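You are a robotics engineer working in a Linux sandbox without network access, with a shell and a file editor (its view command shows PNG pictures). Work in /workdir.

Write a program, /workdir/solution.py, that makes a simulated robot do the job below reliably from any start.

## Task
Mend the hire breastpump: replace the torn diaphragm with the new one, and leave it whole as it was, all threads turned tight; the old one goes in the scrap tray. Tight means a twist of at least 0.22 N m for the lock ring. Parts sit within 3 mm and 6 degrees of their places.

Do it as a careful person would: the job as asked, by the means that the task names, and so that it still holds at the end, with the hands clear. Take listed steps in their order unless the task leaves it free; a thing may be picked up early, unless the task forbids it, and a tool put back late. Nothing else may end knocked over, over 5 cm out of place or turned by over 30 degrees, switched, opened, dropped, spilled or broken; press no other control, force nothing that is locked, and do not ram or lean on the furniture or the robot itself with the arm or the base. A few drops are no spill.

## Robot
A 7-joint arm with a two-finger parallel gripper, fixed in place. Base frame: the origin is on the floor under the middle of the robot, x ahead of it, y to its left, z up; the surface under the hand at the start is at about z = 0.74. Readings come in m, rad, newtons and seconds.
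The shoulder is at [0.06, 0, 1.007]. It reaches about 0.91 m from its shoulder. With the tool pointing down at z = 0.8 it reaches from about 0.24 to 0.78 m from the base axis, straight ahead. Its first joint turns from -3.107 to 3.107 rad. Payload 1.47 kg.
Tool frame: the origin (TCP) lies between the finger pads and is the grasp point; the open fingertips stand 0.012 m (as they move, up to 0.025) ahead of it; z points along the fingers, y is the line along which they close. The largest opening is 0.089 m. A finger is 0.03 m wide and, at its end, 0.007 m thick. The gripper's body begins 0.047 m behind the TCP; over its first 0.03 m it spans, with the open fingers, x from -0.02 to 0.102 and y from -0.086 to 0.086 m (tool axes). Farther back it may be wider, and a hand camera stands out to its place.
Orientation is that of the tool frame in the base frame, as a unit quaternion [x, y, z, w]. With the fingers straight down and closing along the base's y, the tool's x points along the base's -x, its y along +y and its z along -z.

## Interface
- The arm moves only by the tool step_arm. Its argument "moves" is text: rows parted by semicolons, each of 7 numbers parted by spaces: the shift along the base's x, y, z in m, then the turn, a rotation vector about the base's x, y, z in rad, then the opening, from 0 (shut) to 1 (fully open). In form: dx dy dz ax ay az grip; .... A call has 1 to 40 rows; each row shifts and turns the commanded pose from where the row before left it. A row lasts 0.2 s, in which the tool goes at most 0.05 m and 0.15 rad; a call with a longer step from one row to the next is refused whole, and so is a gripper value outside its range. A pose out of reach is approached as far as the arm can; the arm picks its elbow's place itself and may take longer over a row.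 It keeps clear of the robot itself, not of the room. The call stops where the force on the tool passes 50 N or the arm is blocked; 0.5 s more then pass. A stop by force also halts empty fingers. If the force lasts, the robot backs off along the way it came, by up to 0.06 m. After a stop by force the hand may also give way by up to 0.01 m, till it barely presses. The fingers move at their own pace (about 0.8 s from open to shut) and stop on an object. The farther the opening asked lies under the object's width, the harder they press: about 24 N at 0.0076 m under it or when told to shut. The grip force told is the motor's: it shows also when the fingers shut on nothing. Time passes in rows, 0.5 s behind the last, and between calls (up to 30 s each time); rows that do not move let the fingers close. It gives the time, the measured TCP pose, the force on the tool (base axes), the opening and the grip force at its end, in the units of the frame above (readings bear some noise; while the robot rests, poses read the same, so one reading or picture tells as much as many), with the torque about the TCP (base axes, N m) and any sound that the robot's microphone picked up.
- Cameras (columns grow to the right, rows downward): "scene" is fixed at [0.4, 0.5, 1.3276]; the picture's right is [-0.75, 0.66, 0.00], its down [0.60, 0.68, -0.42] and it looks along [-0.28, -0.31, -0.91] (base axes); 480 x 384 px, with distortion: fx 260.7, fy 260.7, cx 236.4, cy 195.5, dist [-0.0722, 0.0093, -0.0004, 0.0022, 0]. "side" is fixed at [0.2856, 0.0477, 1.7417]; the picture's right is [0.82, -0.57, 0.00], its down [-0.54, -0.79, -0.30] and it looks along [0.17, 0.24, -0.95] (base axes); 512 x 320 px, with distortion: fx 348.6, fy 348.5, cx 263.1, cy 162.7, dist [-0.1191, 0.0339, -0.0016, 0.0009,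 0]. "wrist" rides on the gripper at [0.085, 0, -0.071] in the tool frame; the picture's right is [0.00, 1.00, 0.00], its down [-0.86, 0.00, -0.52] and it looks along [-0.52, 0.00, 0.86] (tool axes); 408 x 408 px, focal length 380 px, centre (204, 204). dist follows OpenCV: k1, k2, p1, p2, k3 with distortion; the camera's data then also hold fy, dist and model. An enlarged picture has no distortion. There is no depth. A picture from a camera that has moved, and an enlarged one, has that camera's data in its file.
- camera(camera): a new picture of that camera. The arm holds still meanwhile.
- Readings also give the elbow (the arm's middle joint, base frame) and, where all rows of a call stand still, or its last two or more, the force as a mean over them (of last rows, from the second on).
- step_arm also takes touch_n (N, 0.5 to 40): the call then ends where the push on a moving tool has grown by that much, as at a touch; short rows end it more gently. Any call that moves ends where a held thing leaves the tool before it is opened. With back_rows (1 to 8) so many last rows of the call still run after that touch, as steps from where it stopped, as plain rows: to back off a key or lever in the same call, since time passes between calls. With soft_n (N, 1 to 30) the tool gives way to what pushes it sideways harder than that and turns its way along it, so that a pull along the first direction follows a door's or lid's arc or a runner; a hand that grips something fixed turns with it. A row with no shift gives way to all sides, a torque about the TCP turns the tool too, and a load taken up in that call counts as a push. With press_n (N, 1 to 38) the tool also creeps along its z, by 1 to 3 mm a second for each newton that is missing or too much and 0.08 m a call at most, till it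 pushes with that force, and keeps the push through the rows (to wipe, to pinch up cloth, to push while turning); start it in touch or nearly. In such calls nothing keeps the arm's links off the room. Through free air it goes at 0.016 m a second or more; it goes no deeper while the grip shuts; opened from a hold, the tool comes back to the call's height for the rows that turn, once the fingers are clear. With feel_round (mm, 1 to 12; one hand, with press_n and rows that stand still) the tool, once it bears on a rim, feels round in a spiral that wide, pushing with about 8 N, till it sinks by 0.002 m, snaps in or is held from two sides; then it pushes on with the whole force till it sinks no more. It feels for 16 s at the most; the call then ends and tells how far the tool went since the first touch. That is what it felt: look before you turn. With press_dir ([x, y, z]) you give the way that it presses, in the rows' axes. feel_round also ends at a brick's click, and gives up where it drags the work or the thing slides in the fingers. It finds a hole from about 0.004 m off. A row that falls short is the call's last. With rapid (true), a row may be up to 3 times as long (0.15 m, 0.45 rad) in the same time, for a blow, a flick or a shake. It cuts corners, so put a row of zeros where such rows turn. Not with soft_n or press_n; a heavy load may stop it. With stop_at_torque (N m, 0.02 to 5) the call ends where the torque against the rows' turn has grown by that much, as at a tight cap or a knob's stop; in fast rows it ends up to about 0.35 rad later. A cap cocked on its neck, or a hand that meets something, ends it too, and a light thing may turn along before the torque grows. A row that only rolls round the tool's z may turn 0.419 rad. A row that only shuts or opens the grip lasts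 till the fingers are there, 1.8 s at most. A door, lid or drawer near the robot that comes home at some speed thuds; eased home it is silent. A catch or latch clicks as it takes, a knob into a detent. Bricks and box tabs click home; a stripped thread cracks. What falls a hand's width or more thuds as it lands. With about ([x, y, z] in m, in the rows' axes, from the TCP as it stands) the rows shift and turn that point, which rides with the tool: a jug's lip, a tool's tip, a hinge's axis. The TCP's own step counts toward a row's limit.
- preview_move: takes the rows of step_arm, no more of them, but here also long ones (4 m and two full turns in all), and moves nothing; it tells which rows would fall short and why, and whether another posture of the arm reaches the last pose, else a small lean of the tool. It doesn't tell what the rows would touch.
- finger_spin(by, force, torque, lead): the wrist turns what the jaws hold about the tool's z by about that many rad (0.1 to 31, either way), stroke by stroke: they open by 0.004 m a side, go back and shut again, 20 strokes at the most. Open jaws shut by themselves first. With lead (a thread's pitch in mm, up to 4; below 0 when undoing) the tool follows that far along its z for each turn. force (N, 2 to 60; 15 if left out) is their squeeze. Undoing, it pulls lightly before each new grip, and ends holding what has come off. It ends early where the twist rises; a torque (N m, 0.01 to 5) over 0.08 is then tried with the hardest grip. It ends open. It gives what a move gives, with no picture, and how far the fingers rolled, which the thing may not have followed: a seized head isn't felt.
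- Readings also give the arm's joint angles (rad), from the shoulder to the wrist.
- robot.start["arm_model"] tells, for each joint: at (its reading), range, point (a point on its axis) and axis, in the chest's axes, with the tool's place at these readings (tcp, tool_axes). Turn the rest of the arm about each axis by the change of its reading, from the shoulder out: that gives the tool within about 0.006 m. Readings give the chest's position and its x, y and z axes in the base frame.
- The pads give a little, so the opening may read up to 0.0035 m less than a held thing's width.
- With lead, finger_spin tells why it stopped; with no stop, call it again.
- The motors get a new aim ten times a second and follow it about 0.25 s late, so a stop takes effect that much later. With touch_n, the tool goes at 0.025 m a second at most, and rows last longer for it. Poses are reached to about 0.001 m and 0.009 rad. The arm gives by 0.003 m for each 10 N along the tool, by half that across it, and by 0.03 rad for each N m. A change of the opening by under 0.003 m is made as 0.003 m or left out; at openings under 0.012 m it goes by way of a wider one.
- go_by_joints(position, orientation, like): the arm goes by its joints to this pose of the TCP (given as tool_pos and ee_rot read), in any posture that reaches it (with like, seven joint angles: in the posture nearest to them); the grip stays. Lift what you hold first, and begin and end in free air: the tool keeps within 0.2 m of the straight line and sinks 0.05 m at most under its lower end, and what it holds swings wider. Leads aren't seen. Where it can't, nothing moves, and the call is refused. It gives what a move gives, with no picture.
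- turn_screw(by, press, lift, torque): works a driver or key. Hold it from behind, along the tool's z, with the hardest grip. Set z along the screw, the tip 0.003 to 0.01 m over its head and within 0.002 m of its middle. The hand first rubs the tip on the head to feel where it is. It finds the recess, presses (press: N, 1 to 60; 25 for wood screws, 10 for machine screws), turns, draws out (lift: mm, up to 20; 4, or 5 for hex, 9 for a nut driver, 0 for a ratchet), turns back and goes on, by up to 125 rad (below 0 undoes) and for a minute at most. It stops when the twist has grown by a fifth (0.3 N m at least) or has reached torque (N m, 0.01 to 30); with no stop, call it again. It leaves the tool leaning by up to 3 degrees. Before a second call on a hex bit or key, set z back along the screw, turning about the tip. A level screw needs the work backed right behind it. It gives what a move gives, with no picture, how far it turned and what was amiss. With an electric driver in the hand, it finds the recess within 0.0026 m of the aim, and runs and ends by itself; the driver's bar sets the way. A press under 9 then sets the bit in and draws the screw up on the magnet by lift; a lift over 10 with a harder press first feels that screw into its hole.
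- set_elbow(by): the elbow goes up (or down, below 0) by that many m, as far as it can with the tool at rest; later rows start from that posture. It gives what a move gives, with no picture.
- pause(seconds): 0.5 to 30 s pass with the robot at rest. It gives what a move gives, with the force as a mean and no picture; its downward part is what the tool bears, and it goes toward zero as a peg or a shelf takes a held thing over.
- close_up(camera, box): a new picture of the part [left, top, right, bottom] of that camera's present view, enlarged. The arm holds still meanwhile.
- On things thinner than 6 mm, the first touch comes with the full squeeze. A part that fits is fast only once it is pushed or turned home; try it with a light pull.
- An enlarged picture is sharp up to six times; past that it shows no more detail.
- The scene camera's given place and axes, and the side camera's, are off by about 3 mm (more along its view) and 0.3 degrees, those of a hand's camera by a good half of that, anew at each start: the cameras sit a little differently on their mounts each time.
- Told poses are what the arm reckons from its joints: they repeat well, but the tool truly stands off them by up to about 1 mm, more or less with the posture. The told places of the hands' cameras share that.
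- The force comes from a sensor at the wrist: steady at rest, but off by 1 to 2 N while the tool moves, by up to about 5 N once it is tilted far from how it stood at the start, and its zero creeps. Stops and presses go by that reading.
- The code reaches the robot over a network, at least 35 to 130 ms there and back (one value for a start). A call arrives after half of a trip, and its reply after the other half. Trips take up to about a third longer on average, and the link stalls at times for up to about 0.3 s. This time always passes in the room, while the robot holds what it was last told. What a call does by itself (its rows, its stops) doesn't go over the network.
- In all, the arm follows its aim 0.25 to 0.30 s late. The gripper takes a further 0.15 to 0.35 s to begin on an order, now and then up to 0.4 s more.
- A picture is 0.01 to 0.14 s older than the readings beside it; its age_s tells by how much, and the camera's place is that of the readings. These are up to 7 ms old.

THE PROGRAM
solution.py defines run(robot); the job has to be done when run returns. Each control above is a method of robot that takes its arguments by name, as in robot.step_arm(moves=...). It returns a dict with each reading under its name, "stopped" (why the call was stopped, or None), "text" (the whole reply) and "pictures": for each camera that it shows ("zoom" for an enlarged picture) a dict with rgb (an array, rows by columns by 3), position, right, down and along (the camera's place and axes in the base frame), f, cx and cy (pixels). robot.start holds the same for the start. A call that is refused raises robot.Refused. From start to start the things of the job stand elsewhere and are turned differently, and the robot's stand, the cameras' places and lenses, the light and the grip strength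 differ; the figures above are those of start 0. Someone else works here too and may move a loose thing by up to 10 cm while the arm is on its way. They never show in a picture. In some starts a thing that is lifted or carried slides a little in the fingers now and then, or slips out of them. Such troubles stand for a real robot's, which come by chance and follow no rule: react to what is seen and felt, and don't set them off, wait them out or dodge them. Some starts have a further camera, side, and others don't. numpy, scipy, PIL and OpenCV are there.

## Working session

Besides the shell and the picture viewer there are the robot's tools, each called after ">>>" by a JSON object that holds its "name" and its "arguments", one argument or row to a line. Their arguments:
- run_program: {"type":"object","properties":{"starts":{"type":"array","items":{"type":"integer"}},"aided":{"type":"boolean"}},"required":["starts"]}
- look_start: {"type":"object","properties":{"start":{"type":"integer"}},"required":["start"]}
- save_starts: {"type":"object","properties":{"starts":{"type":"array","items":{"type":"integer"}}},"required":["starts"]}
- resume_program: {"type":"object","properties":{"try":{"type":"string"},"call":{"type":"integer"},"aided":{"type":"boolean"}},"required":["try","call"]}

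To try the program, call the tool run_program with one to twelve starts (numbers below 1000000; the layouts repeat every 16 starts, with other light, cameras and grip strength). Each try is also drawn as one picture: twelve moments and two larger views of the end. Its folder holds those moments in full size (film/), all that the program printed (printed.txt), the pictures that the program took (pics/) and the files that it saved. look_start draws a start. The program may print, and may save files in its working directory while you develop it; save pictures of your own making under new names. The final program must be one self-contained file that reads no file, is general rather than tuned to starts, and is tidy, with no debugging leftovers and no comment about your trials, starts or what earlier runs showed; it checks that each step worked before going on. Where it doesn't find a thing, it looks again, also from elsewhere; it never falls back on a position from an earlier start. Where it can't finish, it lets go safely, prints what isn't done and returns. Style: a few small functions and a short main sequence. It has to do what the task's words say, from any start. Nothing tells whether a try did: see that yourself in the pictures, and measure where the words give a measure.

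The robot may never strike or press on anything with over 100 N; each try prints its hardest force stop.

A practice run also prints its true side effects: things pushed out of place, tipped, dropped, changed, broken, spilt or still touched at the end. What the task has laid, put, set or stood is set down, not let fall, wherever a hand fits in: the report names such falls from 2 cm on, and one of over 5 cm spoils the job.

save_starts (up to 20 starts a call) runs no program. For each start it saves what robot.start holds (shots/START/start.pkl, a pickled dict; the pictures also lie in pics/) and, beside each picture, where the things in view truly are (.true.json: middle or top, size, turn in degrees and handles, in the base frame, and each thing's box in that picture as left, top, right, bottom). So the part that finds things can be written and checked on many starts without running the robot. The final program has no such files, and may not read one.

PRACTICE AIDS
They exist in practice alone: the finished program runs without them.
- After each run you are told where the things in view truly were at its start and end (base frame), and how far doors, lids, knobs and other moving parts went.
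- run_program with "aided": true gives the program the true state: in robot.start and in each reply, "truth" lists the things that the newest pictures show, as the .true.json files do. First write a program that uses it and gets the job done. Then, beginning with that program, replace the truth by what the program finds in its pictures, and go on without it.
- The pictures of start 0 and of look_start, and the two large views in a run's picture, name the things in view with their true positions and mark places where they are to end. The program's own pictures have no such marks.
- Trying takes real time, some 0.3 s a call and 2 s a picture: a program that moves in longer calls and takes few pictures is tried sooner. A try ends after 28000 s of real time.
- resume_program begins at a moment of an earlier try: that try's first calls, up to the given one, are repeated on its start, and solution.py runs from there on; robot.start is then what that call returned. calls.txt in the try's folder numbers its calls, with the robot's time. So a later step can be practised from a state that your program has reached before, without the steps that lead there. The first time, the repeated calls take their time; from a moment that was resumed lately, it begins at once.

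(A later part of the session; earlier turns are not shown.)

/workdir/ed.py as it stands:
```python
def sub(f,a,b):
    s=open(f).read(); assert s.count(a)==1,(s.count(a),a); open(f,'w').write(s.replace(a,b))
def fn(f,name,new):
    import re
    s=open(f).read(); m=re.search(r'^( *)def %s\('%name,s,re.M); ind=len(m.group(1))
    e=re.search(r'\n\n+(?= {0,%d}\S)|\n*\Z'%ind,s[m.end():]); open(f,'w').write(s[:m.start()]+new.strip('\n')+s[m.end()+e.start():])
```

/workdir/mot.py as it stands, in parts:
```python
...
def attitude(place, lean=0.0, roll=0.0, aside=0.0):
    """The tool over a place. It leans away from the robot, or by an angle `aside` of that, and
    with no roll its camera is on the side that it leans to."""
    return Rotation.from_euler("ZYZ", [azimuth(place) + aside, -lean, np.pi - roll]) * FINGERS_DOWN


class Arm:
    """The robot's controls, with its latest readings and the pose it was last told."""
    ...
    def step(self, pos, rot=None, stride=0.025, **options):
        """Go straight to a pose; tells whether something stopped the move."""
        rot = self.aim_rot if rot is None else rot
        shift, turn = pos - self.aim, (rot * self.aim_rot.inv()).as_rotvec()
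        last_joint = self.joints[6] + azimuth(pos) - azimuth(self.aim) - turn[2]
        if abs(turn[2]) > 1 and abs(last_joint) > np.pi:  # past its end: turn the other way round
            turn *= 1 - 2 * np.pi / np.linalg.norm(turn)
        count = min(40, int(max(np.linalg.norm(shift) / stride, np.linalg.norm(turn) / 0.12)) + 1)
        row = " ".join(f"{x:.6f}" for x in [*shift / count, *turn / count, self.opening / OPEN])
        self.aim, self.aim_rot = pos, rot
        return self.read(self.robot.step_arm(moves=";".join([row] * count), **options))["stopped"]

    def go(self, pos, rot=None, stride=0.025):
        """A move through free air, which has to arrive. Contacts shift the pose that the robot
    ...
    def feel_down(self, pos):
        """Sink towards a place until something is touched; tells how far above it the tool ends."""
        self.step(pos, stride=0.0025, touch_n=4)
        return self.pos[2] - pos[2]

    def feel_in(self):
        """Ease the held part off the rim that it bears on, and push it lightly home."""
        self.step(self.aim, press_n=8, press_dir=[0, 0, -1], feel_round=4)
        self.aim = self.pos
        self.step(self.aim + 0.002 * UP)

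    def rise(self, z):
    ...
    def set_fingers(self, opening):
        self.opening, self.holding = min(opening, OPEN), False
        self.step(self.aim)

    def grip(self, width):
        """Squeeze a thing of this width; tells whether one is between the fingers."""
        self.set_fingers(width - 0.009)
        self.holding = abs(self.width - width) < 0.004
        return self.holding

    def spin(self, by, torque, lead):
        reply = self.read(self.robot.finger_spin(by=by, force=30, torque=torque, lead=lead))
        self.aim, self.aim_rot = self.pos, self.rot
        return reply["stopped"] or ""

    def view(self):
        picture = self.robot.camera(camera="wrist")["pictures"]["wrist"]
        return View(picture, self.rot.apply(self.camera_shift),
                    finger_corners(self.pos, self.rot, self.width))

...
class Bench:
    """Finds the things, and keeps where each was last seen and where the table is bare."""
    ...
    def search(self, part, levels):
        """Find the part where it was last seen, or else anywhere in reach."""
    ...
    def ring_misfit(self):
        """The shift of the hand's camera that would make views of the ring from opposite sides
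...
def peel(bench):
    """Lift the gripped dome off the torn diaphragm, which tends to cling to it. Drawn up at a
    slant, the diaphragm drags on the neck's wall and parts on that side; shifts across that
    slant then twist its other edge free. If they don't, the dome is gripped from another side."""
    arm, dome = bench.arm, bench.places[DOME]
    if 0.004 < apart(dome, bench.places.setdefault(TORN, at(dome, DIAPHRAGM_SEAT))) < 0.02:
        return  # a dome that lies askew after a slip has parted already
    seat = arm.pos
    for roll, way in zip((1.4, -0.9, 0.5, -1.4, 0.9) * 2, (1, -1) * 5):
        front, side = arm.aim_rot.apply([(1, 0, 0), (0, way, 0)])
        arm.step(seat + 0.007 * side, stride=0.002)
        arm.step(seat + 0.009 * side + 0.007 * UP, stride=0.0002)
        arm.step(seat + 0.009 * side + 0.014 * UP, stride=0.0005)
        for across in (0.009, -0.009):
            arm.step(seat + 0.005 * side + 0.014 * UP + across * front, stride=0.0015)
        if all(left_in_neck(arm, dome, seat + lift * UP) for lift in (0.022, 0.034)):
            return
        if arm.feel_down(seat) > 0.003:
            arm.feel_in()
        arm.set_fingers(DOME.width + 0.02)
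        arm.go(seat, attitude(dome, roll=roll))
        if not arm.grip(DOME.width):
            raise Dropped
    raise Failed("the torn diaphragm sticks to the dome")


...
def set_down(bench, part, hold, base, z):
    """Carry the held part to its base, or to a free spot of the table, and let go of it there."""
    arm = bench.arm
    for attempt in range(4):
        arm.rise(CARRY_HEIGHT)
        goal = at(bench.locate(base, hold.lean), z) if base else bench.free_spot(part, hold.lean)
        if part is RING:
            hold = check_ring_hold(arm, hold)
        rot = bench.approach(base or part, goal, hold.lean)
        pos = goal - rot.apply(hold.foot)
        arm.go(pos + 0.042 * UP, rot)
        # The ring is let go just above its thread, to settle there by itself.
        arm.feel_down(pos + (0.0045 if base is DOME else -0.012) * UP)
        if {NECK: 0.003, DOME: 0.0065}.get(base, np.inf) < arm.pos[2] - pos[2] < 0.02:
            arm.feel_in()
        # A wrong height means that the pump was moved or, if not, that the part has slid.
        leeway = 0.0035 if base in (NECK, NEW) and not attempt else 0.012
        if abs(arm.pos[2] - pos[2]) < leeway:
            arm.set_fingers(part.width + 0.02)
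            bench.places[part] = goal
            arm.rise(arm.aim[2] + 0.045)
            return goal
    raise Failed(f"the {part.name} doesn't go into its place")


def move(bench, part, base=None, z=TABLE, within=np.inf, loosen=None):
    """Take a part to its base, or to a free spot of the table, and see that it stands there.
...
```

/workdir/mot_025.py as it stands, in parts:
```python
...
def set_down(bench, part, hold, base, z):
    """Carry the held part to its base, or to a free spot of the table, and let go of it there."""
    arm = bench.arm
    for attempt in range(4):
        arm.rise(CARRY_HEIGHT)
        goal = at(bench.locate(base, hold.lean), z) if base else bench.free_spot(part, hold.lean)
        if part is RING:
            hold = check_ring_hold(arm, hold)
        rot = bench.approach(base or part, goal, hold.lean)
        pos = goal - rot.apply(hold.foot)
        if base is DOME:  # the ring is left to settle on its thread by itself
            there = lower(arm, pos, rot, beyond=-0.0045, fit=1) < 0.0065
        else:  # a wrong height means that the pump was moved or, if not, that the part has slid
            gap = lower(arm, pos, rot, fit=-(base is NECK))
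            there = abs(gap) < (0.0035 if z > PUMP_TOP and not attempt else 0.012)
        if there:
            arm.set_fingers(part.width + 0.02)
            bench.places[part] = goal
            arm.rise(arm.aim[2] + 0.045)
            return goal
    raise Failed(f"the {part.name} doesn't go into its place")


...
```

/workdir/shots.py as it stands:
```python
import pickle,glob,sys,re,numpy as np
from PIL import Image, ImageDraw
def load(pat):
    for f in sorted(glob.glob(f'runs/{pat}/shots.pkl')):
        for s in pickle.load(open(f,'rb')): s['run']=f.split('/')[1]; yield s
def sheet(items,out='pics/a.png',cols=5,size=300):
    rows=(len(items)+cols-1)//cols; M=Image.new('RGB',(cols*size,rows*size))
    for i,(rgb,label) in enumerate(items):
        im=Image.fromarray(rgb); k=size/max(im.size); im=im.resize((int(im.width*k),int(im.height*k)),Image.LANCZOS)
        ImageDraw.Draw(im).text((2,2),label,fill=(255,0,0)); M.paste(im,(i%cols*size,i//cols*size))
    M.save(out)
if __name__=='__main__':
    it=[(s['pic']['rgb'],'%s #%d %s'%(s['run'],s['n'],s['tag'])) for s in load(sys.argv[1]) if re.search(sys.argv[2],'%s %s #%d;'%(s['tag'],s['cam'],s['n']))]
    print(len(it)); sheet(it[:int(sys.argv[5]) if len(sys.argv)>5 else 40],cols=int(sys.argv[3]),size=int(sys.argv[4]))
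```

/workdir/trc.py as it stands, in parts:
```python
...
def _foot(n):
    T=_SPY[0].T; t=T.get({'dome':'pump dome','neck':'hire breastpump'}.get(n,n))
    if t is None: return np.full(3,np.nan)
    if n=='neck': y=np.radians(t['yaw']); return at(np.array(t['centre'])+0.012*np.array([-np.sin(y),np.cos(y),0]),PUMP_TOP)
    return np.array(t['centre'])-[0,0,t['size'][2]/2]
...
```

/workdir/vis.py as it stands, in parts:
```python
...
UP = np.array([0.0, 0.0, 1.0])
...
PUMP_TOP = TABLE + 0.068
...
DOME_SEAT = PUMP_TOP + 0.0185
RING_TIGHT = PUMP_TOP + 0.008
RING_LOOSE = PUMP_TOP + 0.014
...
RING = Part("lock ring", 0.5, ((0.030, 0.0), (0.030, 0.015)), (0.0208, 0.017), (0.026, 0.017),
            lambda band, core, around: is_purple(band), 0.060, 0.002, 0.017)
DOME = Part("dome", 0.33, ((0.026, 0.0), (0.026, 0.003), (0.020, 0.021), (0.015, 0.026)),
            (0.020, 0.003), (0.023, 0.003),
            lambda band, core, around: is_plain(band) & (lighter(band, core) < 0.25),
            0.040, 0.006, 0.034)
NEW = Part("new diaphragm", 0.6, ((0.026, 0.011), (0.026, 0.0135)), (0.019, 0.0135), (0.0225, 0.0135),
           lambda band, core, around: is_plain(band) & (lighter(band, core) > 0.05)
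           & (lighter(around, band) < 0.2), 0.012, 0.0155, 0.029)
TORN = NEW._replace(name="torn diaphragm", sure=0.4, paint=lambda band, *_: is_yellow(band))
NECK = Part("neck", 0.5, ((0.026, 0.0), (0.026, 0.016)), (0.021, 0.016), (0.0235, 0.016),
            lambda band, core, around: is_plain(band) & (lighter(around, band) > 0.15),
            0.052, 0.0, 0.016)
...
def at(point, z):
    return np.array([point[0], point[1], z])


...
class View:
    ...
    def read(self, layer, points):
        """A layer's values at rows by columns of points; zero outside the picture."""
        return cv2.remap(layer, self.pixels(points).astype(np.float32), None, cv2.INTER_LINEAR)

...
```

```bash
cd /workdir && grep -h @@ runs/059*/log.txt; grep -h @@ runs/060*/log.txt | sed -n '1,3p;21,30p'; sed -n '/@@ 22/,/@@ 25/p' runs/060*/log.txt | sed -e 's/step_arm//' -e 's/the force on the tool changed by as much.*/touch/' -e 's/, /,/g' -e 's/ j\[[^]]*\]//' -e 's/^        /  /' -e 's/the commanded pose is now the measured o//' -e 's/0\././g' | cut -c1-270 | head -50
```

```text
@@ 0 l[ 1 -1 21] t0 y175 d[ 0  0 27] t0 y-3 n[ 0  0 13] t0 y174
@@ 1 l[-1  1 23] t0 y128 d[-1  0 27] t0 y-8 n[ 0  0 13] t0 y172
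@@ 2 l[ 0  0 21] t0 y163 d[-1  0 27] t0 y1 n[-1  0 13] t0 y-179
@@ 3 l[ 0 -1 21] t0 y99 d[ 0 -1 27] t0 y1 n[ 0  0 13] t0 y-178
@@ 4 l[ 1  0 25] t0 y99 d[ 0  0 27] t0 y1 n[ 0  0 13] t0 y-178 feel->21
@@ 5 l[ 1  0 21] t0 y67 d[ 1  1 27] t0 y1 n[ 1  1 13] t0 y-178
@@ 6 l[ 2  2 31] t11 y47 d[ 3  2 26] t0 y1 n[ 1  0 12] t0 y-178 feel->23
@@ 0 l[ 1  0 36] t1 y-1 d[ 0 -2 27] t0 y-1 n[ 0 -1 13] t0 y-29 feel->22
@@ 1 l[ 0  0 22] t2 y-22 d[ 0  0 27] t0 y-7 n[ 0 -1 13] t0 y-27
@@ 2 l[ 0  0 22] t2 y15 d[ 0  0 27] t0 y-7 n[ 0  0 13] t0 y-27
@@ 20 l[ 0 -1 23] t0 y-14 d[ 0 -1 27] t0 y-8 n[ 0 -1 13] t0 y-27
@@ 21 l[ 0  0 23] t0 y8 d[ 0 -1 27] t0 y-8 n[ 0 -1 13] t0 y-27
@@ 22 l[ 0 -1 23] t0 y-1 d[ 0 -1 27] t0 y-8 n[ 0 -1 13] t0 y-27
@@ 23 l[-1  1 28] t0 y-23 d[ 0  0 27] t0 y-9 n[ 0 -1 13] t0 y-27 feel->28
@@ 24 l[ 0  0 28] t0 y-22 d[ 0  1 26] t0 y-22 n[ 0  0 12] t0 y-23 feel->28
@@ 25 l[ 0 -1 28] t0 y-11 d[ 1  0 26] t0 y-34 n[ 0  0 12] t0 y-23 feel->28
@@ 22 l[ 0 -1 23] t0 y-1 d[ 0 -1 27] t0 y-8 n[ 0 -1 13] t0 y-27
95  t457 [.5156,.0902,.8305] F[.4,-.3,-.7] w.0585/21
96 {'touch_n': 8} t458 [.5157,.0905,.8369] F[.4,-.3,-.6] w.0585/22
  lock ring [.516,.09,.839] tilt0 yaw-107 rel[-.1  .6 -2.1]
97  t461 [.5155,.0919,.8355] F[.3,-.1,-.4] w.0585/21
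  pump dome [.516,.091,.843] tilt0 yaw-143 rel[ .6  .8 -7.5]
  lock ring [.515,.092,.838] tilt0 yaw-159 rel[-.5 -.  -2.5]
98 {'touch_n': 4} t462 [.5155,.0916,.8297] F[.3,.0,-.1] w.0580/20 STOP:stopped in row 4: touch
99 {'press_n': 8,'press_dir': [0,0,-1],'feel_round': 4} t474 [.507,.0949,.8295] F[-3.6,-8.7,9.4]T[.06,.12,.08] w.0585/21 ['the tool went since the first touch: [-.0085,.0031,.0]']
  new diaphragm [.515,.09,.827] tilt0 yaw-159 rel[8.7 3.6 2.5]
  pump dome [.507,.093,.843] tilt0 yaw-132 rel[  .3   1.9 -13.5]
  lock ring [.507,.095,.837] tilt0 yaw-155 rel[-.  -.1 -7.5]
@@ 23 l[-1  1 28] t0 y-23 d[ 0  0 27] t0 y-9 n[ 0 -1 13] t0 y-27 feel->28
100  t475 [.5093,.0913,.8297] F[.0,-14.4,6.9]T[.11,.11,-.35] w.0580/21
  pump dome [.508,.092,.843] tilt0 yaw-128 rel[ -1.   -1.  -13.3]
  lock ring [.509,.091,.838] tilt0 yaw-128 rel[-.4  .2 -8.3]
101 {'touch_n': 8} t476 [.5091,.0912,.8298] F[.6,-.7,-.4] w.0580/21 STOP:stopped in row 3: touch
102  t478 [.5097,.0879,.8308] F[2.7,-5.5,-.4]T[-.05,.02,-.08] w.0580/21
  new diaphragm [.516,.091,.828] tilt0 yaw-157 rel[6.5 2.5 2.9]
  pump dome [.508,.089,.844] tilt0 yaw-99 rel[ -.3  -1.8 -13.2]
  lock ring [.509,.088,.838] tilt1 yaw-99 rel[-.4 -.5 -7.2]
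103 {'touch_n': 8} t479 [.51,.0886,.8344] F[4.7,-5.3,-4.1]T[.0,.06,-.05] w.0580/21
  pump dome [.508,.089,.848] tilt0 yaw-99 rel[ -1.   -1.6 -13.6]
  lock ring [.51,.088,.842] tilt1 yaw-99 rel[-.4  .5 -7.6]
104  t482 [.5166,.0909,.8298] F[.5,-.3,.0] w.0580/20
  pump dome [.516,.092,.843] tilt0 yaw-157 rel[ -.8  -1.  -13.2]
  lock ring [.516,.091,.837] tilt0 yaw-156 rel[-.6  .  -7.2]
105 {'touch_n': 4} t483 [.5164,.0908,.8298] F[.1,-.4,.1] w.0580/20 STOP:stopped in row 3: touch
106 {'press_n': 8,'press_dir': [0,0,-1],'feel_round': 4} t500 [.5088,.0897,.8297] F[4.2,-1.6,6.7]T[-.03,.05,.04] w.0585/21 ['the tool went since the first touch: [-.0077,-.0011,.0001]']
  pump dome [.508,.091,.844] tilt1 yaw-157 rel[ -.9  -1.2 -14.3]
  lock ring [.508,.09,.837] tilt1 yaw-156 rel[-.8 -.2 -7.3]
@@ 24 l[ 0  0 28] t0 y-22 d[ 0  1 26] t0 y-22 n[ 0  0 12] t0 y-23 feel->28
107  t502 [.5069,.0903,.8297] F[1.5,-.6,7.6]T[-.02,.2,-.25] w.0585/20
  pump dome [.507,.092,.843] tilt0 yaw-151 rel[  .7  -1.6 -13.3]
108 {'touch_n': 8} t503 [.5044,.0894,.8301] F[1.4,-2.7,-2.2]T[.0,.04,-.02] w.0585/21
  pump dome [.504,.091,.844] tilt0 yaw-150 rel[  .1  -1.6 -13.9]
  lock ring [.504,.089,.838] tilt0 yaw-128 rel[-.5  .2 -7.9]
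109  t504 [.5056,.0916,.8296] F[-1.6,-1.0,9.5]T[.02,.23,.16] w.0585/21
  pump dome [.506,.093,.843] tilt0 yaw-168 rel[  .4  -1.4 -13.4]
  lock ring [.505,.092,.837] tilt0 yaw-145 rel[-.6 -.4 -7.4]
110  t505 [.5143,.0918,.8297] F[-4.5,-1.5,9.0]T[.22,.16,.14] w.0585/20
  pump dome [.515,.093,.844] tilt0 yaw-168 rel[  .7  -1.2 -14.3]
  lock ring [.514,.092,.837] tilt0 yaw-146 rel[-.3 -.2 -7.3]
111  t506 [.5167,.0912,.8297] F[-4.2,1.4,1.0]T[-.02,.18,-.05] w.0585/21
  pump dome [.517,.092,.844] tilt0 yaw-168 rel[  .3  -.8 -14.3]
  lock ring [.516,.091,.837] tilt0 yaw-146 rel[-.7  .2 -7.3]
112 {'touch_n': 4} t507 [.5168,.0904,.8297] F[.1,.2,-.4] w.0585/20 STOP:stopped in row 2: touch
  pump dome [.517,.091,.843] tilt0 yaw-168 rel[  .2  -.6 -13.3]
113 {'press_n': 8,'press_dir': [0,0,-1],'feel_round': 4} t524 [.5084,.0926,.8298] F[2.4,-5.2,7.7]T[.09,.16,.03] w.0585/20 ['the tool went since the first touch: [-.0088,.0024,.0001]']
  pump dome [.508,.094,.844] tilt0 yaw-170 rel[ -.3  -1.4 -14.2]
```

```bash
cd /workdir; cat > /tmp/t.py <<'E'
import re,glob
for f in sorted(glob.glob('runs/0[245]*/log.txt')):
    L=open(f).read().split('\n')
    idx=[i for i,l in enumerate(L) if l.startswith('## set_down lock ring')]
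    if len(idx)<2 or '054' in f: continue
    Y={};j=[i for i in range(idx[1],len(L)) if 'touch_n' in L[i]][0]
    for l in L[:j]:
        m=re.match(r' +(.*?) \[(.*?)\] tilt(\d+) yaw(-?\d+)',l)
        if m: Y[m.group(1)]=int(m.group(4))
    w=lambda a:(a+180)%360-180
    r=Y['lock ring']; print(f[5:-8],w(r-Y['hire breastpump']),w(r-Y['pump dome']),w(r-Y['new diaphragm']),end=' | ')
E
python3 /tmp/t.py
```

```text
022_start12 0 0 -90 | 022_start4 1 1 -59 | 023_start0 0 0 124 | 023_start1 1 -118 -14 | 023_start5 -1 130 98 | 023_start7 1 1 157 | 023_start8 2 2 -21 | 025_start3 178 178 -166 | 025_start5 -1 -1 28 | 025_start7 -22 -23 124 | 025_start8 2 2 17 | 046_start11 177 -180 -75 | 046_start2 -5 0 19 | 046_start6 -180 179 -70 | 046_start7 0 -1 147 | 046_start9 0 0 63 | 047_start12 0 0 -90 | 047_start13 -180 -179 67 | 047_start14 179 -180 70 | 047_start16 0 0 34 | 047_start17 0 -6 -16 | 047_start20 22 29 -107 | 055_start100 -1 0 -130 | 055_start101 -1 0 28 | 055_start102 -6 93 91 | 055_start103 1 1 148 | 055_start104 2 2 16 | 055_start105 0 6 -30 | 055_start106 -1 0 13 | 055_start107 -136 -113 -4 | 055_start96 0 -1 61 | 055_start97 -63 -63 -79 | 055_start98 -2 -2 111 | 055_start99 178 -167 116 | 056_start108 0 24 -56 | 056_start109 175 178 1 | 056_start111 176 -180 60 | 056_start112 0 -1 32 | 056_start113 0 -61 -16 | 056_start114 0 13 161 | 056_start115 179 179 47 | 056_start116 22 52 -111 | 056_start117 -1 -24 29 | 056_start118 0 -1 95 | 056_start119 -22 -22 124 | 
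```

```bash
cd /workdir && cat > xring.py <<'E'

def run(robot):
    arm=Arm(robot); arm.opening=0.051
    T=robot.T; rng=np.random.default_rng(1); out=[]
    def st():
        n=_foot('neck'); py=T['hire breastpump']['yaw']
        return ' '.join('%s%s t%d y%d'%(k[0],((_foot(k)-at(n,0.8))*1000).round().astype(int),T[kk]['tilt'],(T[kk]['yaw']-py+180)%360-180) for k,kk in(('lock ring',)*2,('dome','pump dome'),('new diaphragm',)*2))
    arm.view()
    for i in range(60):
        n=_foot('neck'); rel=arm.rot.inv().apply(_foot('lock ring')-arm.pos)
        d=np.radians((T['hire breastpump']['yaw']+OFF-T['lock ring']['yaw']+90)%180-90)
        rot=Rotation.from_rotvec([0,0,d])*arm.aim_rot; pos=at(n,RING_LOOSE)-rot.apply(rel)+at(rng.normal(0,.0005,2),0)
        arm.go(pos+0.007*UP,rot,stride=0.005)
        s=arm.step(pos-0.003*UP,stride=0.0025,touch_n=4); o=st(); f='.'
        if _foot('lock ring')[2]>0.8235 and 'limit' not in (s or ''):
            s=arm.step(arm.aim, press_n=8, press_dir=[0, 0, -1], feel_round=4); o+=' feel->%.0f'%((_foot('lock ring')[2]-.8)*1000); f='f'
        robot.log.append('@@ %d %s'%(i,o)); out.append(f)
        if 'limit' in (s or ''): print(i,robot.n,o,'SPIKE')
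        arm.set_fingers(0.075); arm.go(at(n,_foot('lock ring')[2]+0.023),attitude(n)); arm.grip(0.06); arm.holding=False
        for k in range(3):
            arm.step(arm.aim+0.0003*UP,Rotation.from_rotvec([0,0,.5])*arm.aim_rot)
            s=arm.step(arm.aim+0.006*UP,stride=0.003,touch_n=8)
            if not s: break
            out.append('u')
        if s or T['lock ring']['tilt']>6 or arm.width<.055 or arm.width>.062: print('end',st()); break
    print(''.join(out))
OFF=0
E
./mk xring.py
```

```text
(no output)
```

>>> {"name": "resume_program", "arguments": {
  "try": "055_start101",
  "call": 159,
  "aided": true
}}

```text
start 101: the program ran to its end; ended at 427 s after 69 calls; force stops 0; side effects: hp ring is still touched; picture: runs/061_start101/film.png
truly, at the start (base frame, m): hire breastpump middle [0.505, 0.099, 0.782], turned -134.0 degrees; new diaphragm middle [0.819, 0.355, 0.754], turned 142.0 degrees; pump dome middle [0.514, 0.09, 0.843], turned -134.0 degrees; lock ring middle [0.514, 0.09, 0.824], turned -134.0 degrees; torn diaphragm middle [0.514, 0.09, 0.827], turned -134.0 degrees; scrap top [0.65, -0.26, 0.744], turned -90.0 degrees; scrap tray middle [0.65, -0.26, 0.754], turned -90.0 degrees
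truly, at the end (base frame, m): hire breastpump middle [0.506, 0.098, 0.782], turned -134.0 degrees; new diaphragm middle [0.515, 0.09, 0.828], turned -162.0 degrees; pump dome middle [0.515, 0.09, 0.844], turned -135.0 degrees; lock ring middle [0.515, 0.09, 0.83], turned -126.0 degrees; torn diaphragm middle [0.65, -0.261, 0.758], turned -160.0 degrees; scrap top [0.65, -0.26, 0.744], turned -90.0 degrees; leaflet middle [0.874, -0.033, 0.873], turned -80.0 degrees; scrap tray middle [0.65, -0.26, 0.754], turned -90.0 degrees
end l[ 0  0 21] t0 y8 d[ 0  0 27] t0 y-1 n[ 0  0 13] t0 y-28
fuu.u.uu.uufuu.uuu
```

```bash
cd /workdir && python3 - <<'E'
s=open('xring.py').read()
a=s.index("        for k in range(3):"); b=s.index("        if s or T")
s=s[:a]+"        s='come off' not in arm.spin(-22,1.0,-3); arm.step(at(arm.aim,arm.aim[2]+0.829-_foot('lock ring')[2]),stride=0.003); arm.step(arm.aim,attitude(n))\n"+s[b:]
open('xring.py','w').write(s.replace('range(60)','range(45)'))
E
./mk xring.py
```

```text
(no output)
```

>>> {"name": "resume_program", "arguments": {
  "try": "055_start101",
  "call": 159,
  "aided": true
}}

```text
start 101: the program ran to its end; ended at 340 s after 12 calls; force stops 0; side effects: hp ring is still touched; picture: runs/062_start101/film.png
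truly, at the start (base frame, m): hire breastpump middle [0.505, 0.099, 0.782], turned -134.0 degrees; new diaphragm middle [0.819, 0.355, 0.754], turned 142.0 degrees; pump dome middle [0.514, 0.09, 0.843], turned -134.0 degrees; lock ring middle [0.514, 0.09, 0.824], turned -134.0 degrees; torn diaphragm middle [0.514, 0.09, 0.827], turned -134.0 degrees; scrap top [0.65, -0.26, 0.744], turned -90.0 degrees; scrap tray middle [0.65, -0.26, 0.754], turned -90.0 degrees
truly, at the end (base frame, m): hire breastpump middle [0.505, 0.099, 0.782], turned -134.0 degrees; new diaphragm middle [0.514, 0.09, 0.828], turned -134.0 degrees; pump dome middle [0.503, 0.089, 0.85], turned 152.0 degrees; lock ring middle [0.505, 0.089, 0.838], turned -162.0 degrees; torn diaphragm middle [0.65, -0.261, 0.758], turned -160.0 degrees; scrap top [0.65, -0.26, 0.744], turned -90.0 degrees; leaflet middle [0.874, -0.033, 0.873], turned -80.0 degrees; scrap tray middle [0.65, -0.26, 0.754], turned -90.0 degrees
end l[-9 -2 29] t18 y-28 d[-11  -2  33] t3 y-74 n[ 0 -1 13] t0 y0
f
```

```bash
cd /workdir && cat > lf <<'E'
#!/bin/bash
# lf RUNGLOB : compact log
cat runs/$1/log.txt | grep -v 'camera{' | sed -e 's/step_arm//' -e 's/the force on the tool changed by as much.*/touch/' -e 's/, /,/g' -e 's/ j\[[^]]*\]//' -e 's/^        /  /' -e 's/; the commanded pose is now the measured o//' -e 's/\([^0-9]\)0\./\1./g' -e 's/diaphragm/d/g' | cut -c1-200
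E
chmod +x lf; ./lf '062*' | tail -28
```

```text
  scrap tray [.65,-.26,.754] tilt0 yaw-90
2  t314 [.5146,.0911,.8568] F[-4.6,-2.7,12.6]T[-.18,.14,-.08] w.0588/22
  pump dome [.515,.089,.843] tilt0 yaw-135 rel[-.1  2.1 13.8]
  lock ring [.515,.091,.843] tilt0 yaw-134 rel[ .3  .1 13.8]
3  t314 [.5155,.0913,.8544] F[-3.2,-3.3,15.8]T[-.21,.03,-.03] w.0588/23
4  t315 [.5154,.0913,.8522] F[.6,-4.3,15.1]T[-.22,-.01,.02] w.0588/22
5 {'touch_n': 4} t316 [.5153,.0913,.8519] F[.2,-.6,-.3] w.0585/22 STOP:stopped in row 3: touch
  pump dome [.515,.09,.844] tilt0 yaw-135 rel[-.6  1.1  7.9]
6 {'press_n': 8,'press_dir': [0,0,-1],'feel_round': 4} t322 [.5158,.0879,.8454] F[.4,-.6,.2] w.0585/21 STOP:stopped in row 1: it sank and bears again,or is held from two sides ['the tool went since th
  pump dome [.516,.089,.843] tilt0 yaw-134 rel[ .4 -1.   2.4]
  lock ring [.515,.088,.837] tilt1 yaw-134 rel[-.9 -.3  8.4]
@@ 0 l[ 1  0 35] t1 y0 d[ 1 -1 27] t0 y-1 n[ 0 -1 13] t0 y-29 feel->28
7  t324 [.5158,.0879,.8453] F[.2,-.7,-.2] w.0748/0
  new d [.513,.09,.828] tilt0 yaw-163 rel[-2.5 -2.6 17.3]
  pump dome [.501,.09,.845] tilt7 yaw-175 rel[-14.   -5.1   .1]
  lock ring [.504,.09,.831] tilt18 yaw-164 rel[-11.3  -4.5  14.1]
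8  t324 [.5139,.0908,.8453] F[.1,-.4,.0] w.0748/0
9  t326 [.5139,.0908,.8453] F[.4,-.5,-.1] w.0599/23
  new d [.514,.09,.827] tilt0 yaw-163 rel[-.   .8 18.3]
  pump dome [.501,.089,.846] tilt11 yaw-172 rel[-13.   -.7  -.7]
  lock ring [.506,.089,.831] tilt19 yaw-162 rel[-8.1  .2 14.3]
10 finger_spin{'by': -22,'force': 30,'torque': 1.0,'lead': -3} t334 [.5128,.0901,.8518] F[-.1,-.4,-.4] w.0599/22 STOP:it has come off its thread and is still held ['fingers rolled: -2.793','strokes: 2
  pump dome [.523,.088,.85] tilt3 yaw-48 rel[-10.4  -.5   1.8]
  lock ring [.521,.089,.837] tilt17 yaw-2 rel[-8.2  .2 14.8]
11  t335 [.5127,.0901,.8516] F[.1,-.1,-.3] w.0599/22
12  t340 [.5132,.0903,.8521] F[.4,-.6,-.5] w.0599/22
  pump dome [.503,.089,.85] tilt3 yaw152 rel[-10.3  -.7   2.1]
  lock ring [.505,.089,.838] tilt18 yaw-162 rel[-8.3 -.3 14.1]
```

```bash
cd /workdir
cat > /tmp/e.py <<'E'
import sys; sys.path.insert(0,'/workdir')
from ed import *
sub('mot.py','''    def feel_in(self):
        """Ease the held part off the rim that it bears on, and push it lightly home."""
        self.step(self.aim, press_n=8, press_dir=[0, 0, -1], feel_round=4)
        self.aim = self.pos
        self.step(self.aim + 0.002 * UP)
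''','''    def feel_in(self, z):
        """Ease the held part off each rim that it bears on, until the tool is down at this height."""
        before = z + 0.02
        while z + 0.002 < self.pos[2] < before - 0.001:
            before = self.pos[2]
            if not self.step(self.aim, press_n=8, press_dir=[0, 0, -1], feel_round=4):
                self.aim = self.pos
                self.step(self.aim + 0.002 * UP)
''')
sub('mot.py','''        if arm.feel_down(seat) > 0.003:
            arm.feel_in()
''','''        arm.feel_down(seat)
        arm.feel_in(seat[2])
''')
sub('mot.py','''        # The ring is let go just above its thread, to settle there by itself.
        arm.feel_down(pos + (0.0045 if base is DOME else -0.012) * UP)
        if {NECK: 0.003, DOME: 0.0065}.get(base, np.inf) < arm.pos[2] - pos[2] < 0.02:
            arm.feel_in()
''','''        arm.feel_down(pos - 0.012 * UP)
        if base in (NECK, DOME):
            arm.feel_in(pos[2])
''')
sub('mot.py','if base in (NECK, NEW) and not attempt','if z > PUMP_TOP and not attempt')
E
python3 /tmp/e.py; cat > tum.py <<'E'
# shots that show a tumbled part
from vis import *
import shots,ov,pickle
N={'pump dome':DOME,'lock ring':RING,'new diaphragm':NEW,'torn diaphragm':TORN}
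def collect(pats):
    for pat in pats:
        for s in shots.load(pat):
            if s['cam']!='wrist': continue
            for n in N:
                t=s['T'].get(n)
                if t and t['tilt']>12 and np.linalg.norm(np.array(t['centre'])-s['pos'])>0.04:
                    p=s['pic']; d=(np.array(t['centre'])-p['position'])@np.array([p['right'],p['down'],p['along']]).T
                    c=204+380*d[:2]/d[2]
                    if d[2]>0 and (abs(c-204)<170).all(): yield s,n,t,c,d[2]
if __name__=='__main__':
    it=[];seen=set()
    for s,n,t,c,d in collect(['05[456]*']):
        key=(s['run'],n,t['tilt']//20,d>0.3)
        if key in seen: continue
        seen.add(key); r=int(380*0.055/d); im=np.pad(s['pic']['rgb'],((r,r),(r,r),(0,0))); x,y=c.astype(int)
        it.append((im[y:y+2*r,x:x+2*r],'%s #%d t%d d%.2f'%(s['run'],s['n'],t['tilt'],d)))
    print(len(it)); shots.sheet(it,cols=7,size=220)
E
python3 tum.py
```

```text
22
```

View /workdir/pics/a.png

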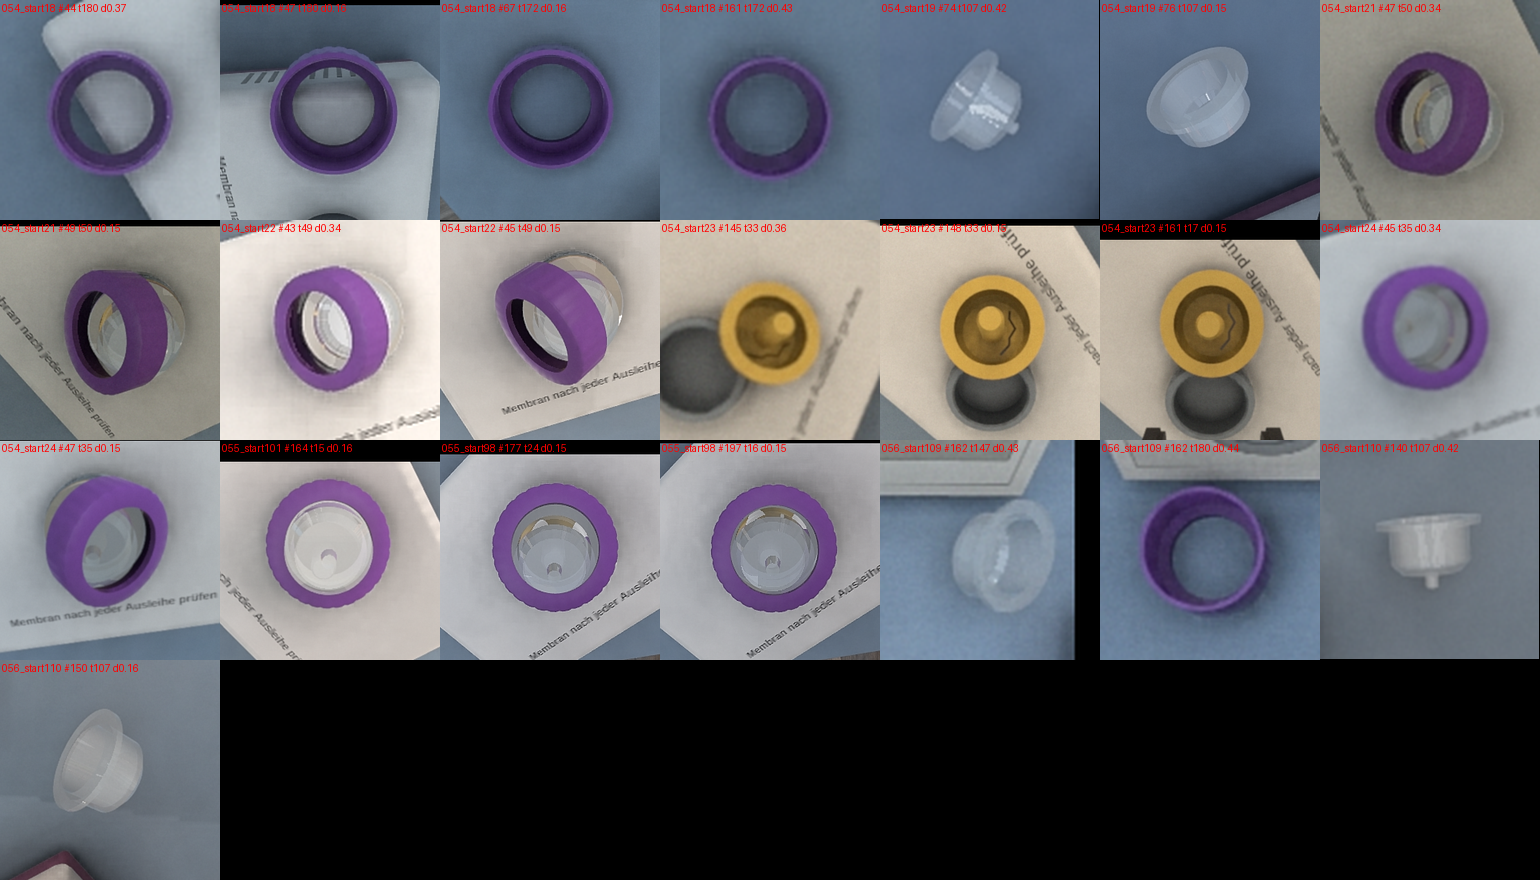

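```bash
cd /workdir && cat > cring.py <<'E'

def run(robot):
    bench=Bench(Arm(robot)); arm=bench.arm
    bench.search(RING,[RING_TIGHT]); arm.camera_shift=bench.ring_misfit(); bench.places[DOME]=at(bench.places[RING],DOME_SEAT)
    try:
        for i in range(12):
            move(bench, RING, DOME, RING_LOOSE, within=0.005, loosen=unscrew)
            if robot.T['lock ring']['tilt']>2 or _foot('lock ring')[2]>0.8235: print('bad',robot.n,robot.T['lock ring']); break
    except Failed as e: print(e)
    print(i+1,'cycles')
E
./mk cring.py
```

```text
(no output)
```

>>> {"name": "run_program", "arguments": {
  "starts": [101,109,8,5,98,105],
  "aided": true
}}

```text
start 101: the program ran to its end; ended at 1749 s after 319 calls; force stops 0; side effects: none; picture: runs/063_start101/film.png
truly, at the start (base frame, m): hire breastpump middle [0.505, 0.099, 0.782], turned -134.0 degrees; new diaphragm middle [0.819, 0.355, 0.754], turned 142.0 degrees; pump dome middle [0.514, 0.09, 0.843], turned -134.0 degrees; lock ring middle [0.514, 0.09, 0.824], turned -134.0 degrees; torn diaphragm middle [0.514, 0.09, 0.827], turned -134.0 degrees; scrap top [0.65, -0.26, 0.744], turned -90.0 degrees; scrap tray middle [0.65, -0.26, 0.754], turned -90.0 degrees
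truly, at the end (base frame, m): hire breastpump middle [0.494, 0.099, 0.782], turned -111.0 degrees; new diaphragm middle [0.819, 0.355, 0.754], turned 142.0 degrees; pump dome middle [0.505, 0.095, 0.844], turned -106.0 degrees; lock ring middle [0.505, 0.095, 0.83], turned 42.0 degrees; torn diaphragm middle [0.505, 0.096, 0.828], turned -111.0 degrees; scrap top [0.65, -0.26, 0.744], turned -90.0 degrees; leaflet middle [0.874, -0.033, 0.873], turned -80.0 degrees; scrap tray middle [0.65, -0.26, 0.754], turned -90.0 degrees
12 cycles

start 109: the program ran to its end; ended at 971 s after 253 calls; force stops 0; side effects: none; picture: runs/063_start109/film.png
truly, at the start (base frame, m): hire breastpump middle [0.448, 0.42, 0.782], turned -26.0 degrees; new diaphragm middle [0.318, 0.564, 0.754], turned -171.0 degrees; pump dome middle [0.454, 0.43, 0.843], turned -26.0 degrees; lock ring middle [0.454, 0.43, 0.824], turned -26.0 degrees; torn diaphragm middle [0.454, 0.43, 0.827], turned -26.0 degrees; scrap top [0.714, 0.276, 0.744], turned -45.0 degrees
truly, at the end (base frame, m): hire breastpump middle [0.434, 0.409, 0.782], turned 6.0 degrees; new diaphragm middle [0.318, 0.564, 0.754], turned -171.0 degrees; pump dome middle [0.357, 0.637, 0.757], turned -104.0 degrees; lock ring middle [0.328, 0.587, 0.762], turned -160.0 degrees; torn diaphragm middle [0.433, 0.421, 0.828], turned 5.0 degrees; scrap top [0.714, 0.276, 0.744], turned -45.0 degrees
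the lock ring is nowhere to be seen
6 cycles

start 8: the program ran to its end; ended at 810 s after 166 calls; force stops 0; side effects: none; picture: runs/063_start8/film.png
truly, at the start (base frame, m): hire breastpump middle [0.476, 0.207, 0.782], turned -54.0 degrees; new diaphragm middle [0.278, 0.381, 0.754], turned 11.0 degrees; pump dome middle [0.486, 0.214, 0.843], turned -54.0 degrees; lock ring middle [0.486, 0.214, 0.824], turned -54.0 degrees; torn diaphragm middle [0.486, 0.214, 0.827], turned -54.0 degrees; scrap top [0.714, 0.134, 0.744], turned -45.0 degrees
truly, at the end (base frame, m): hire breastpump middle [0.468, 0.203, 0.782], turned -34.0 degrees; new diaphragm middle [0.278, 0.381, 0.754], turned 11.0 degrees; pump dome middle [0.474, 0.213, 0.844], turned -34.0 degrees; lock ring middle [0.475, 0.213, 0.83], turned -113.0 degrees; torn diaphragm middle [0.474, 0.213, 0.828], turned -35.0 degrees; scrap top [0.714, 0.134, 0.744], turned -45.0 degrees; scrap tray middle [0.714, 0.134, 0.754], turned -45.0 degrees; leaflet middle [0.744, 0.394, 0.873], turned -40.0 degrees
the lock ring doesn't come off
7 cycles

start 5: the program ran to its end; ended at 925 s after 210 calls; force stops 0; side effects: none; picture: runs/063_start5/film.png
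truly, at the start (base frame, m): hire breastpump middle [0.505, 0.099, 0.782], turned -134.0 degrees; new diaphragm middle [0.819, 0.355, 0.754], turned 142.0 degrees; pump dome middle [0.514, 0.09, 0.843], turned -134.0 degrees; lock ring middle [0.514, 0.09, 0.824], turned -134.0 degrees; torn diaphragm middle [0.514, 0.09, 0.827], turned -134.0 degrees; scrap top [0.65, -0.26, 0.744], turned -90.0 degrees; scrap tray middle [0.65, -0.26, 0.754], turned -90.0 degrees
truly, at the end (base frame, m): hire breastpump middle [0.493, 0.101, 0.782], turned -107.0 degrees; new diaphragm middle [0.819, 0.355, 0.754], turned 142.0 degrees; pump dome middle [0.493, 0.094, 0.844], turned -48.0 degrees; lock ring middle [0.494, 0.095, 0.831], turned -160.0 degrees; torn diaphragm middle [0.503, 0.098, 0.828], turned -91.0 degrees; scrap top [0.65, -0.26, 0.744], turned -90.0 degrees; scrap tray middle [0.65, -0.26, 0.754], turned -90.0 degrees; leaflet middle [0.874, -0.033, 0.873], turned -80.0 degrees
bad 210 {'name': 'lock ring', 'centre': [0.494, 0.095, 0.831], 'size': [0.06, 0.06, 0.017], 'yaw': -160.0, 'tilt': 15, 'foot_top_z': [0.815, 0.847]}
5 cycles

start 98: the program ran to its end; ended at 945 s after 269 calls; force stops 0; side effects: none; picture: runs/063_start98/film.png
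truly, at the start (base frame, m): hire breastpump middle [0.438, 0.241, 0.782], turned -17.0 degrees; new diaphragm middle [0.186, 0.479, 0.754], turned -67.0 degrees; pump dome middle [0.442, 0.252, 0.843], turned -17.0 degrees; lock ring middle [0.442, 0.253, 0.824], turned -17.0 degrees; torn diaphragm middle [0.442, 0.252, 0.827], turned -17.0 degrees; scrap top [0.714, 0.205, 0.744], turned -45.0 degrees; scrap tray middle [0.714, 0.205, 0.754], turned -45.0 degrees
truly, at the end (base frame, m): hire breastpump middle [0.429, 0.238, 0.782], turned 5.0 degrees; new diaphragm middle [0.185, 0.482, 0.754], turned -84.0 degrees; pump dome middle [0.421, 0.254, 0.844], turned -8.0 degrees; lock ring middle [0.189, 0.482, 0.756], turned 110.0 degrees; torn diaphragm middle [0.428, 0.251, 0.828], turned 35.0 degrees; scrap top [0.714, 0.205, 0.744], turned -45.0 degrees
the lock ring is nowhere to be seen
5 cycles

start 105: the program ran to its end; ended at 967 s after 265 calls; force stops 0; side effects: none; picture: runs/063_start105/film.png
truly, at the start (base frame, m): hire breastpump middle [0.364, 0.21, 0.782], turned -35.0 degrees; new diaphragm middle [0.304, 0.441, 0.754], turned 43.0 degrees; pump dome middle [0.371, 0.22, 0.843], turned -35.0 degrees; lock ring middle [0.371, 0.22, 0.824], turned -35.0 degrees; torn diaphragm middle [0.371, 0.22, 0.827], turned -35.0 degrees; scrap top [0.679, 0.17, 0.744], turned -45.0 degrees
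truly, at the end (base frame, m): hire breastpump middle [0.348, 0.206, 0.782], turned -16.0 degrees; new diaphragm middle [0.304, 0.441, 0.754], turned 43.0 degrees; pump dome middle [0.351, 0.217, 0.844], turned -12.0 degrees; lock ring middle [0.351, 0.217, 0.83], turned 160.0 degrees; torn diaphragm middle [0.351, 0.217, 0.828], turned -12.0 degrees; scrap top [0.679, 0.17, 0.744], turned -45.0 degrees; scrap tray middle [0.679, 0.17, 0.754], turned -45.0 degrees; leaflet middle [0.588, 0.514, 0.873], turned -60.0 degrees
12 cycles
```

```bash
cd /workdir && ./sm '063*' | cut -c1-230; ./lf 063_start109 | sed -n '/set_down/,$p' | grep -v 'spot\|pause' | sed -n '1,75p'
```

```text
063_start101 j3=2.0 ^ ^ Gr t Gr t Gr t Gr t Gr ^ Gr t Gr t Gr t feel Gr t Gr t Gr t Gr t Gr ^ Gr ^ Gr t
063_start105 j3=0.8 ^ Gr t Gr t Gr t Gr t Gr t Gr t Gr t feel Gr t feel feel Gr t Gr t Gr t feel feel Gr t feel
063_start109 j3=1.0 ^ Gr t Gr t Gr ^ Gr t Gr t Gr ^ Gr t Gr ^ Gr NONE ^ NONE NONE ^ notouch notouch notouch NONE ^ NONE ^ ^ ^ ^ ^ ^ ^ ^ ^ ^ ^ ^ REFUSED#245 ^ ^ ^
063_start5 j3=1.2 ^ ^ ^ Gr t Gr t feel Gr ^ Gr t Gr t Gr ^ Gr t feel feel feel Gr t t t t feel feel feel
063_start8 j3=2.2 ^ Gr t Gr t Gr t Gr ^ Gr t Gr t feel Gr t feel Gr
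063_start98 j3=2.2 ^ Gr t feel feel Gr t feel Gr t Gr t Gr ^ Gr t feel feel feel feel t feel feel feel Gr NONE ^ notouch NONE ^ NONE ^ NONE NONE ^ NONE NONE NONE ^ notouch notouch NONE ^ ^ ^ ^ ^ ^ ^ ^ ^ ^ ^ ^ ^ REFUSED#261 ^ ^ ^
## set_down lock ring dome
22  t81 [.4534,.4304,.9089] F[.0,-.2,.5] w.0592/22
  lock ring [.453,.431,.894] tilt0 yaw-17 rel[-.2  .5 14.9]
23  t87 [.431,.4078,.9221] F[.3,-.3,-.4] w.0592/22
  lock ring [.431,.407,.907] tilt1 yaw154 rel[-.7  .5 15.1]
26  t89 [.4538,.4313,.8879] F[.3,-.2,-.1] w.0592/22
  lock ring [.453,.431,.873] tilt1 yaw153 rel[-.8 -.4 14.9]
27 {'touch_n': 4} t93 [.454,.4308,.8456] F[.5,-.4,.4] w.0592/22 STOP:stopped in row 19: touch
  lock ring [.454,.431,.83] tilt0 yaw153 rel[ .2 -.2 15.6]
28  t94 [.4539,.4308,.8456] F[.3,-.2,.2] w.0796/0
29  t96 [.4532,.4309,.8904] F[.2,-.5,.1] w.0796/0
30  t97 [.4322,.4081,.9162] F[-.1,.2,-.3] w.0796/0
## grasp lock ring
32  t98 [.4326,.4082,.9169] F[.3,-.3,-.2] w.0836/0
33  t99 [.4337,.4079,.917] F[.1,-.1,.0] w.0836/0
35  t100 [.4538,.4309,.8905] F[.4,-.3,.5] w.0836/0
38  t102 [.4537,.431,.8695] F[.3,-.2,.0] w.0836/0
39 {'touch_n': 4} t105 [.4534,.4306,.844] F[.4,-.3,-.2] w.0836/0
40  t106 [.4536,.4301,.8442] F[.9,-1.2,.3] w.0592/17
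## unscrew 
41 finger_spin{'by': -22,'force': 30,'torque': 1.0,'lead': -3} t153 [.4534,.4288,.8512] F[.5,-.4,-.3] w.0736/0 STOP:it turns too hard,or the strokes slip,at about .88 N m ['fingers rolled: -7.4','stro
  hire breastpump [.448,.418,.782] tilt0 yaw-24
  pump dome [.453,.429,.844] tilt0 yaw-24 rel[ .4 -.2  7.2]
  lock ring [.453,.429,.83] tilt0 yaw156 rel[ .4 -.1 21.2]
  torn d [.453,.429,.828] tilt0 yaw-24 rel[ .4 -.1 23.2]
42 finger_spin{'by': -22,'force': 30,'torque': 1.0,'lead': -3} t203 [.4526,.4292,.8626] F[.1,-.2,.0] w.0596/22 STOP:it has come off its thread and is still held ['fingers rolled: -8.203','strokes: 6']
  lock ring [.452,.429,.837] tilt3 yaw-122 rel[ .4  .2 25.6]
## set_down lock ring dome
43  t205 [.4533,.4296,.9085] F[.5,-.4,.0] w.0596/22
  lock ring [.452,.429,.883] tilt3 yaw-122 rel[ 1.1  .6 25.5]
44  t211 [.4327,.4078,.9218] F[-.1,-.2,.2] w.0596/22
  lock ring [.433,.408,.896] tilt2 yaw49 rel[ .4  .1 25.8]
47  t212 [.4525,.4284,.8982] F[.0,-.2,-.2] w.0596/22
  lock ring [.453,.429,.872] tilt2 yaw49 rel[ .9 -.  26.2]
48 {'touch_n': 4} t217 [.4517,.4289,.8564] F[.1,-.3,.4] w.0596/21 STOP:stopped in row 19: touch
  lock ring [.452,.429,.83] tilt0 yaw49 rel[ .4  .2 26.4]
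49  t218 [.4518,.4277,.8566] F[.4,-.1,.3] w.0796/0
50  t220 [.4515,.4279,.9007] F[.1,-.4,-.6] w.0796/0
51  t220 [.4314,.4056,.9172] F[.4,-.5,-.2] w.0796/0
## grasp lock ring
53  t222 [.4317,.4068,.9171] F[.3,-.3,-.2] w.0836/0
54  t222 [.4318,.4068,.9172] F[.4,-.1,-.1] w.0836/0
56  t224 [.4523,.4298,.8896] F[.4,-.5,.3] w.0836/0
59  t226 [.4522,.4292,.8703] F[.1,-.1,.5] w.0836/0
60 {'touch_n': 4} t229 [.4517,.429,.8438] F[.0,-.4,.2] w.0836/0
61  t230 [.4517,.4289,.8449] F[.2,-.9,.4] w.0596/18
## unscrew 
62 finger_spin{'by': -22,'force': 30,'torque': 1.0,'lead': -3} t312 [.4528,.4291,.856] F[.1,-.6,-.2] w.0744/0 STOP:it turns too hard,or the strokes slip,at about .82 N m ['fingers rolled: -15.167','st
  hire breastpump [.442,.414,.782] tilt0 yaw-15
  pump dome [.446,.426,.844] tilt0 yaw-16 rel[ 7.5  .3 12. ]
  lock ring [.445,.426,.83] tilt0 yaw57 rel[ 8.5  .7 26. ]
  torn d [.445,.426,.828] tilt0 yaw-15 rel[ 8.5  .7 28. ]
63 finger_spin{'by': -22,'force': 30,'torque': 1.0,'lead': -3} t332 [.4502,.4326,.8633] F[.2,-.7,.5] w.0400/22 STOP:the grip shut on nothing ['fingers rolled: -.524','strokes: 1']
  pump dome [.445,.425,.844] tilt1 yaw-13 rel[-9.5 -.  19.2]
64  t333 [.4502,.4326,.8633] F[.2,-.5,-.1] w.0888/0
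65  t335 [.4493,.4329,.9077] F[.1,-.2,.0] w.0888/0
66  t337 [.4491,.4325,1.0793] F[.3,-.4,-.2] w.0888/0
67 go_by_joints t338 [.4237,.4026,1.0798] F[.3,.0,.1] w.0888/0
69  t341 [.4244,.4041,.9164] F[-.1,-.4,-.2] w.0888/0
## grasp lock ring
71  t342 [.4244,.4041,.9164] F[.1,-.6,-.1] w.0840/0
72  t343 [.4244,.404,.9175] F[.0,-.3,.1] w.0840/0
74  t344 [.4452,.4256,.8903] F[.4,-.7,.2] w.0840/0
77  t346 [.4451,.426,.8698] F[-.2,-.5,.2] w.0840/0
78 {'touch_n': 4} t349 [.4449,.4255,.8451] F[.0,-.7,-.2] w.0840/0
79  t351 [.4451,.4254,.8452] F[.0,-.9,-.1] w.0588/22
## unscrew 
80 finger_spin{'by': -22,'force': 30,'torque': 1.0,'lead': -3} t386 [.4438,.4259,.8527] F[.0,-.4,-.3] w.0596/22 STOP:it has come off its thread and is still held ['fingers rolled: -5.934','strokes: 5'
  lock ring [.444,.426,.835] tilt0 yaw135 rel[-.2  .1 17.7]
## set_down lock ring dome
81  t387 [.4436,.4257,.9088] F[.1,-.6,-.2] w.0596/22
  lock ring [.444,.426,.891] tilt0 yaw135 rel[-.4  .2 17.8]
82  t393 [.4319,.4062,.9227] F[.3,-.9,-.3] w.0588/21
  lock ring [.432,.406,.905] tilt0 yaw-30 rel[-.   .2 17.7]
85  t394 [.4439,.4249,.89] F[.0,-.8,-.3] w.0588/20
```

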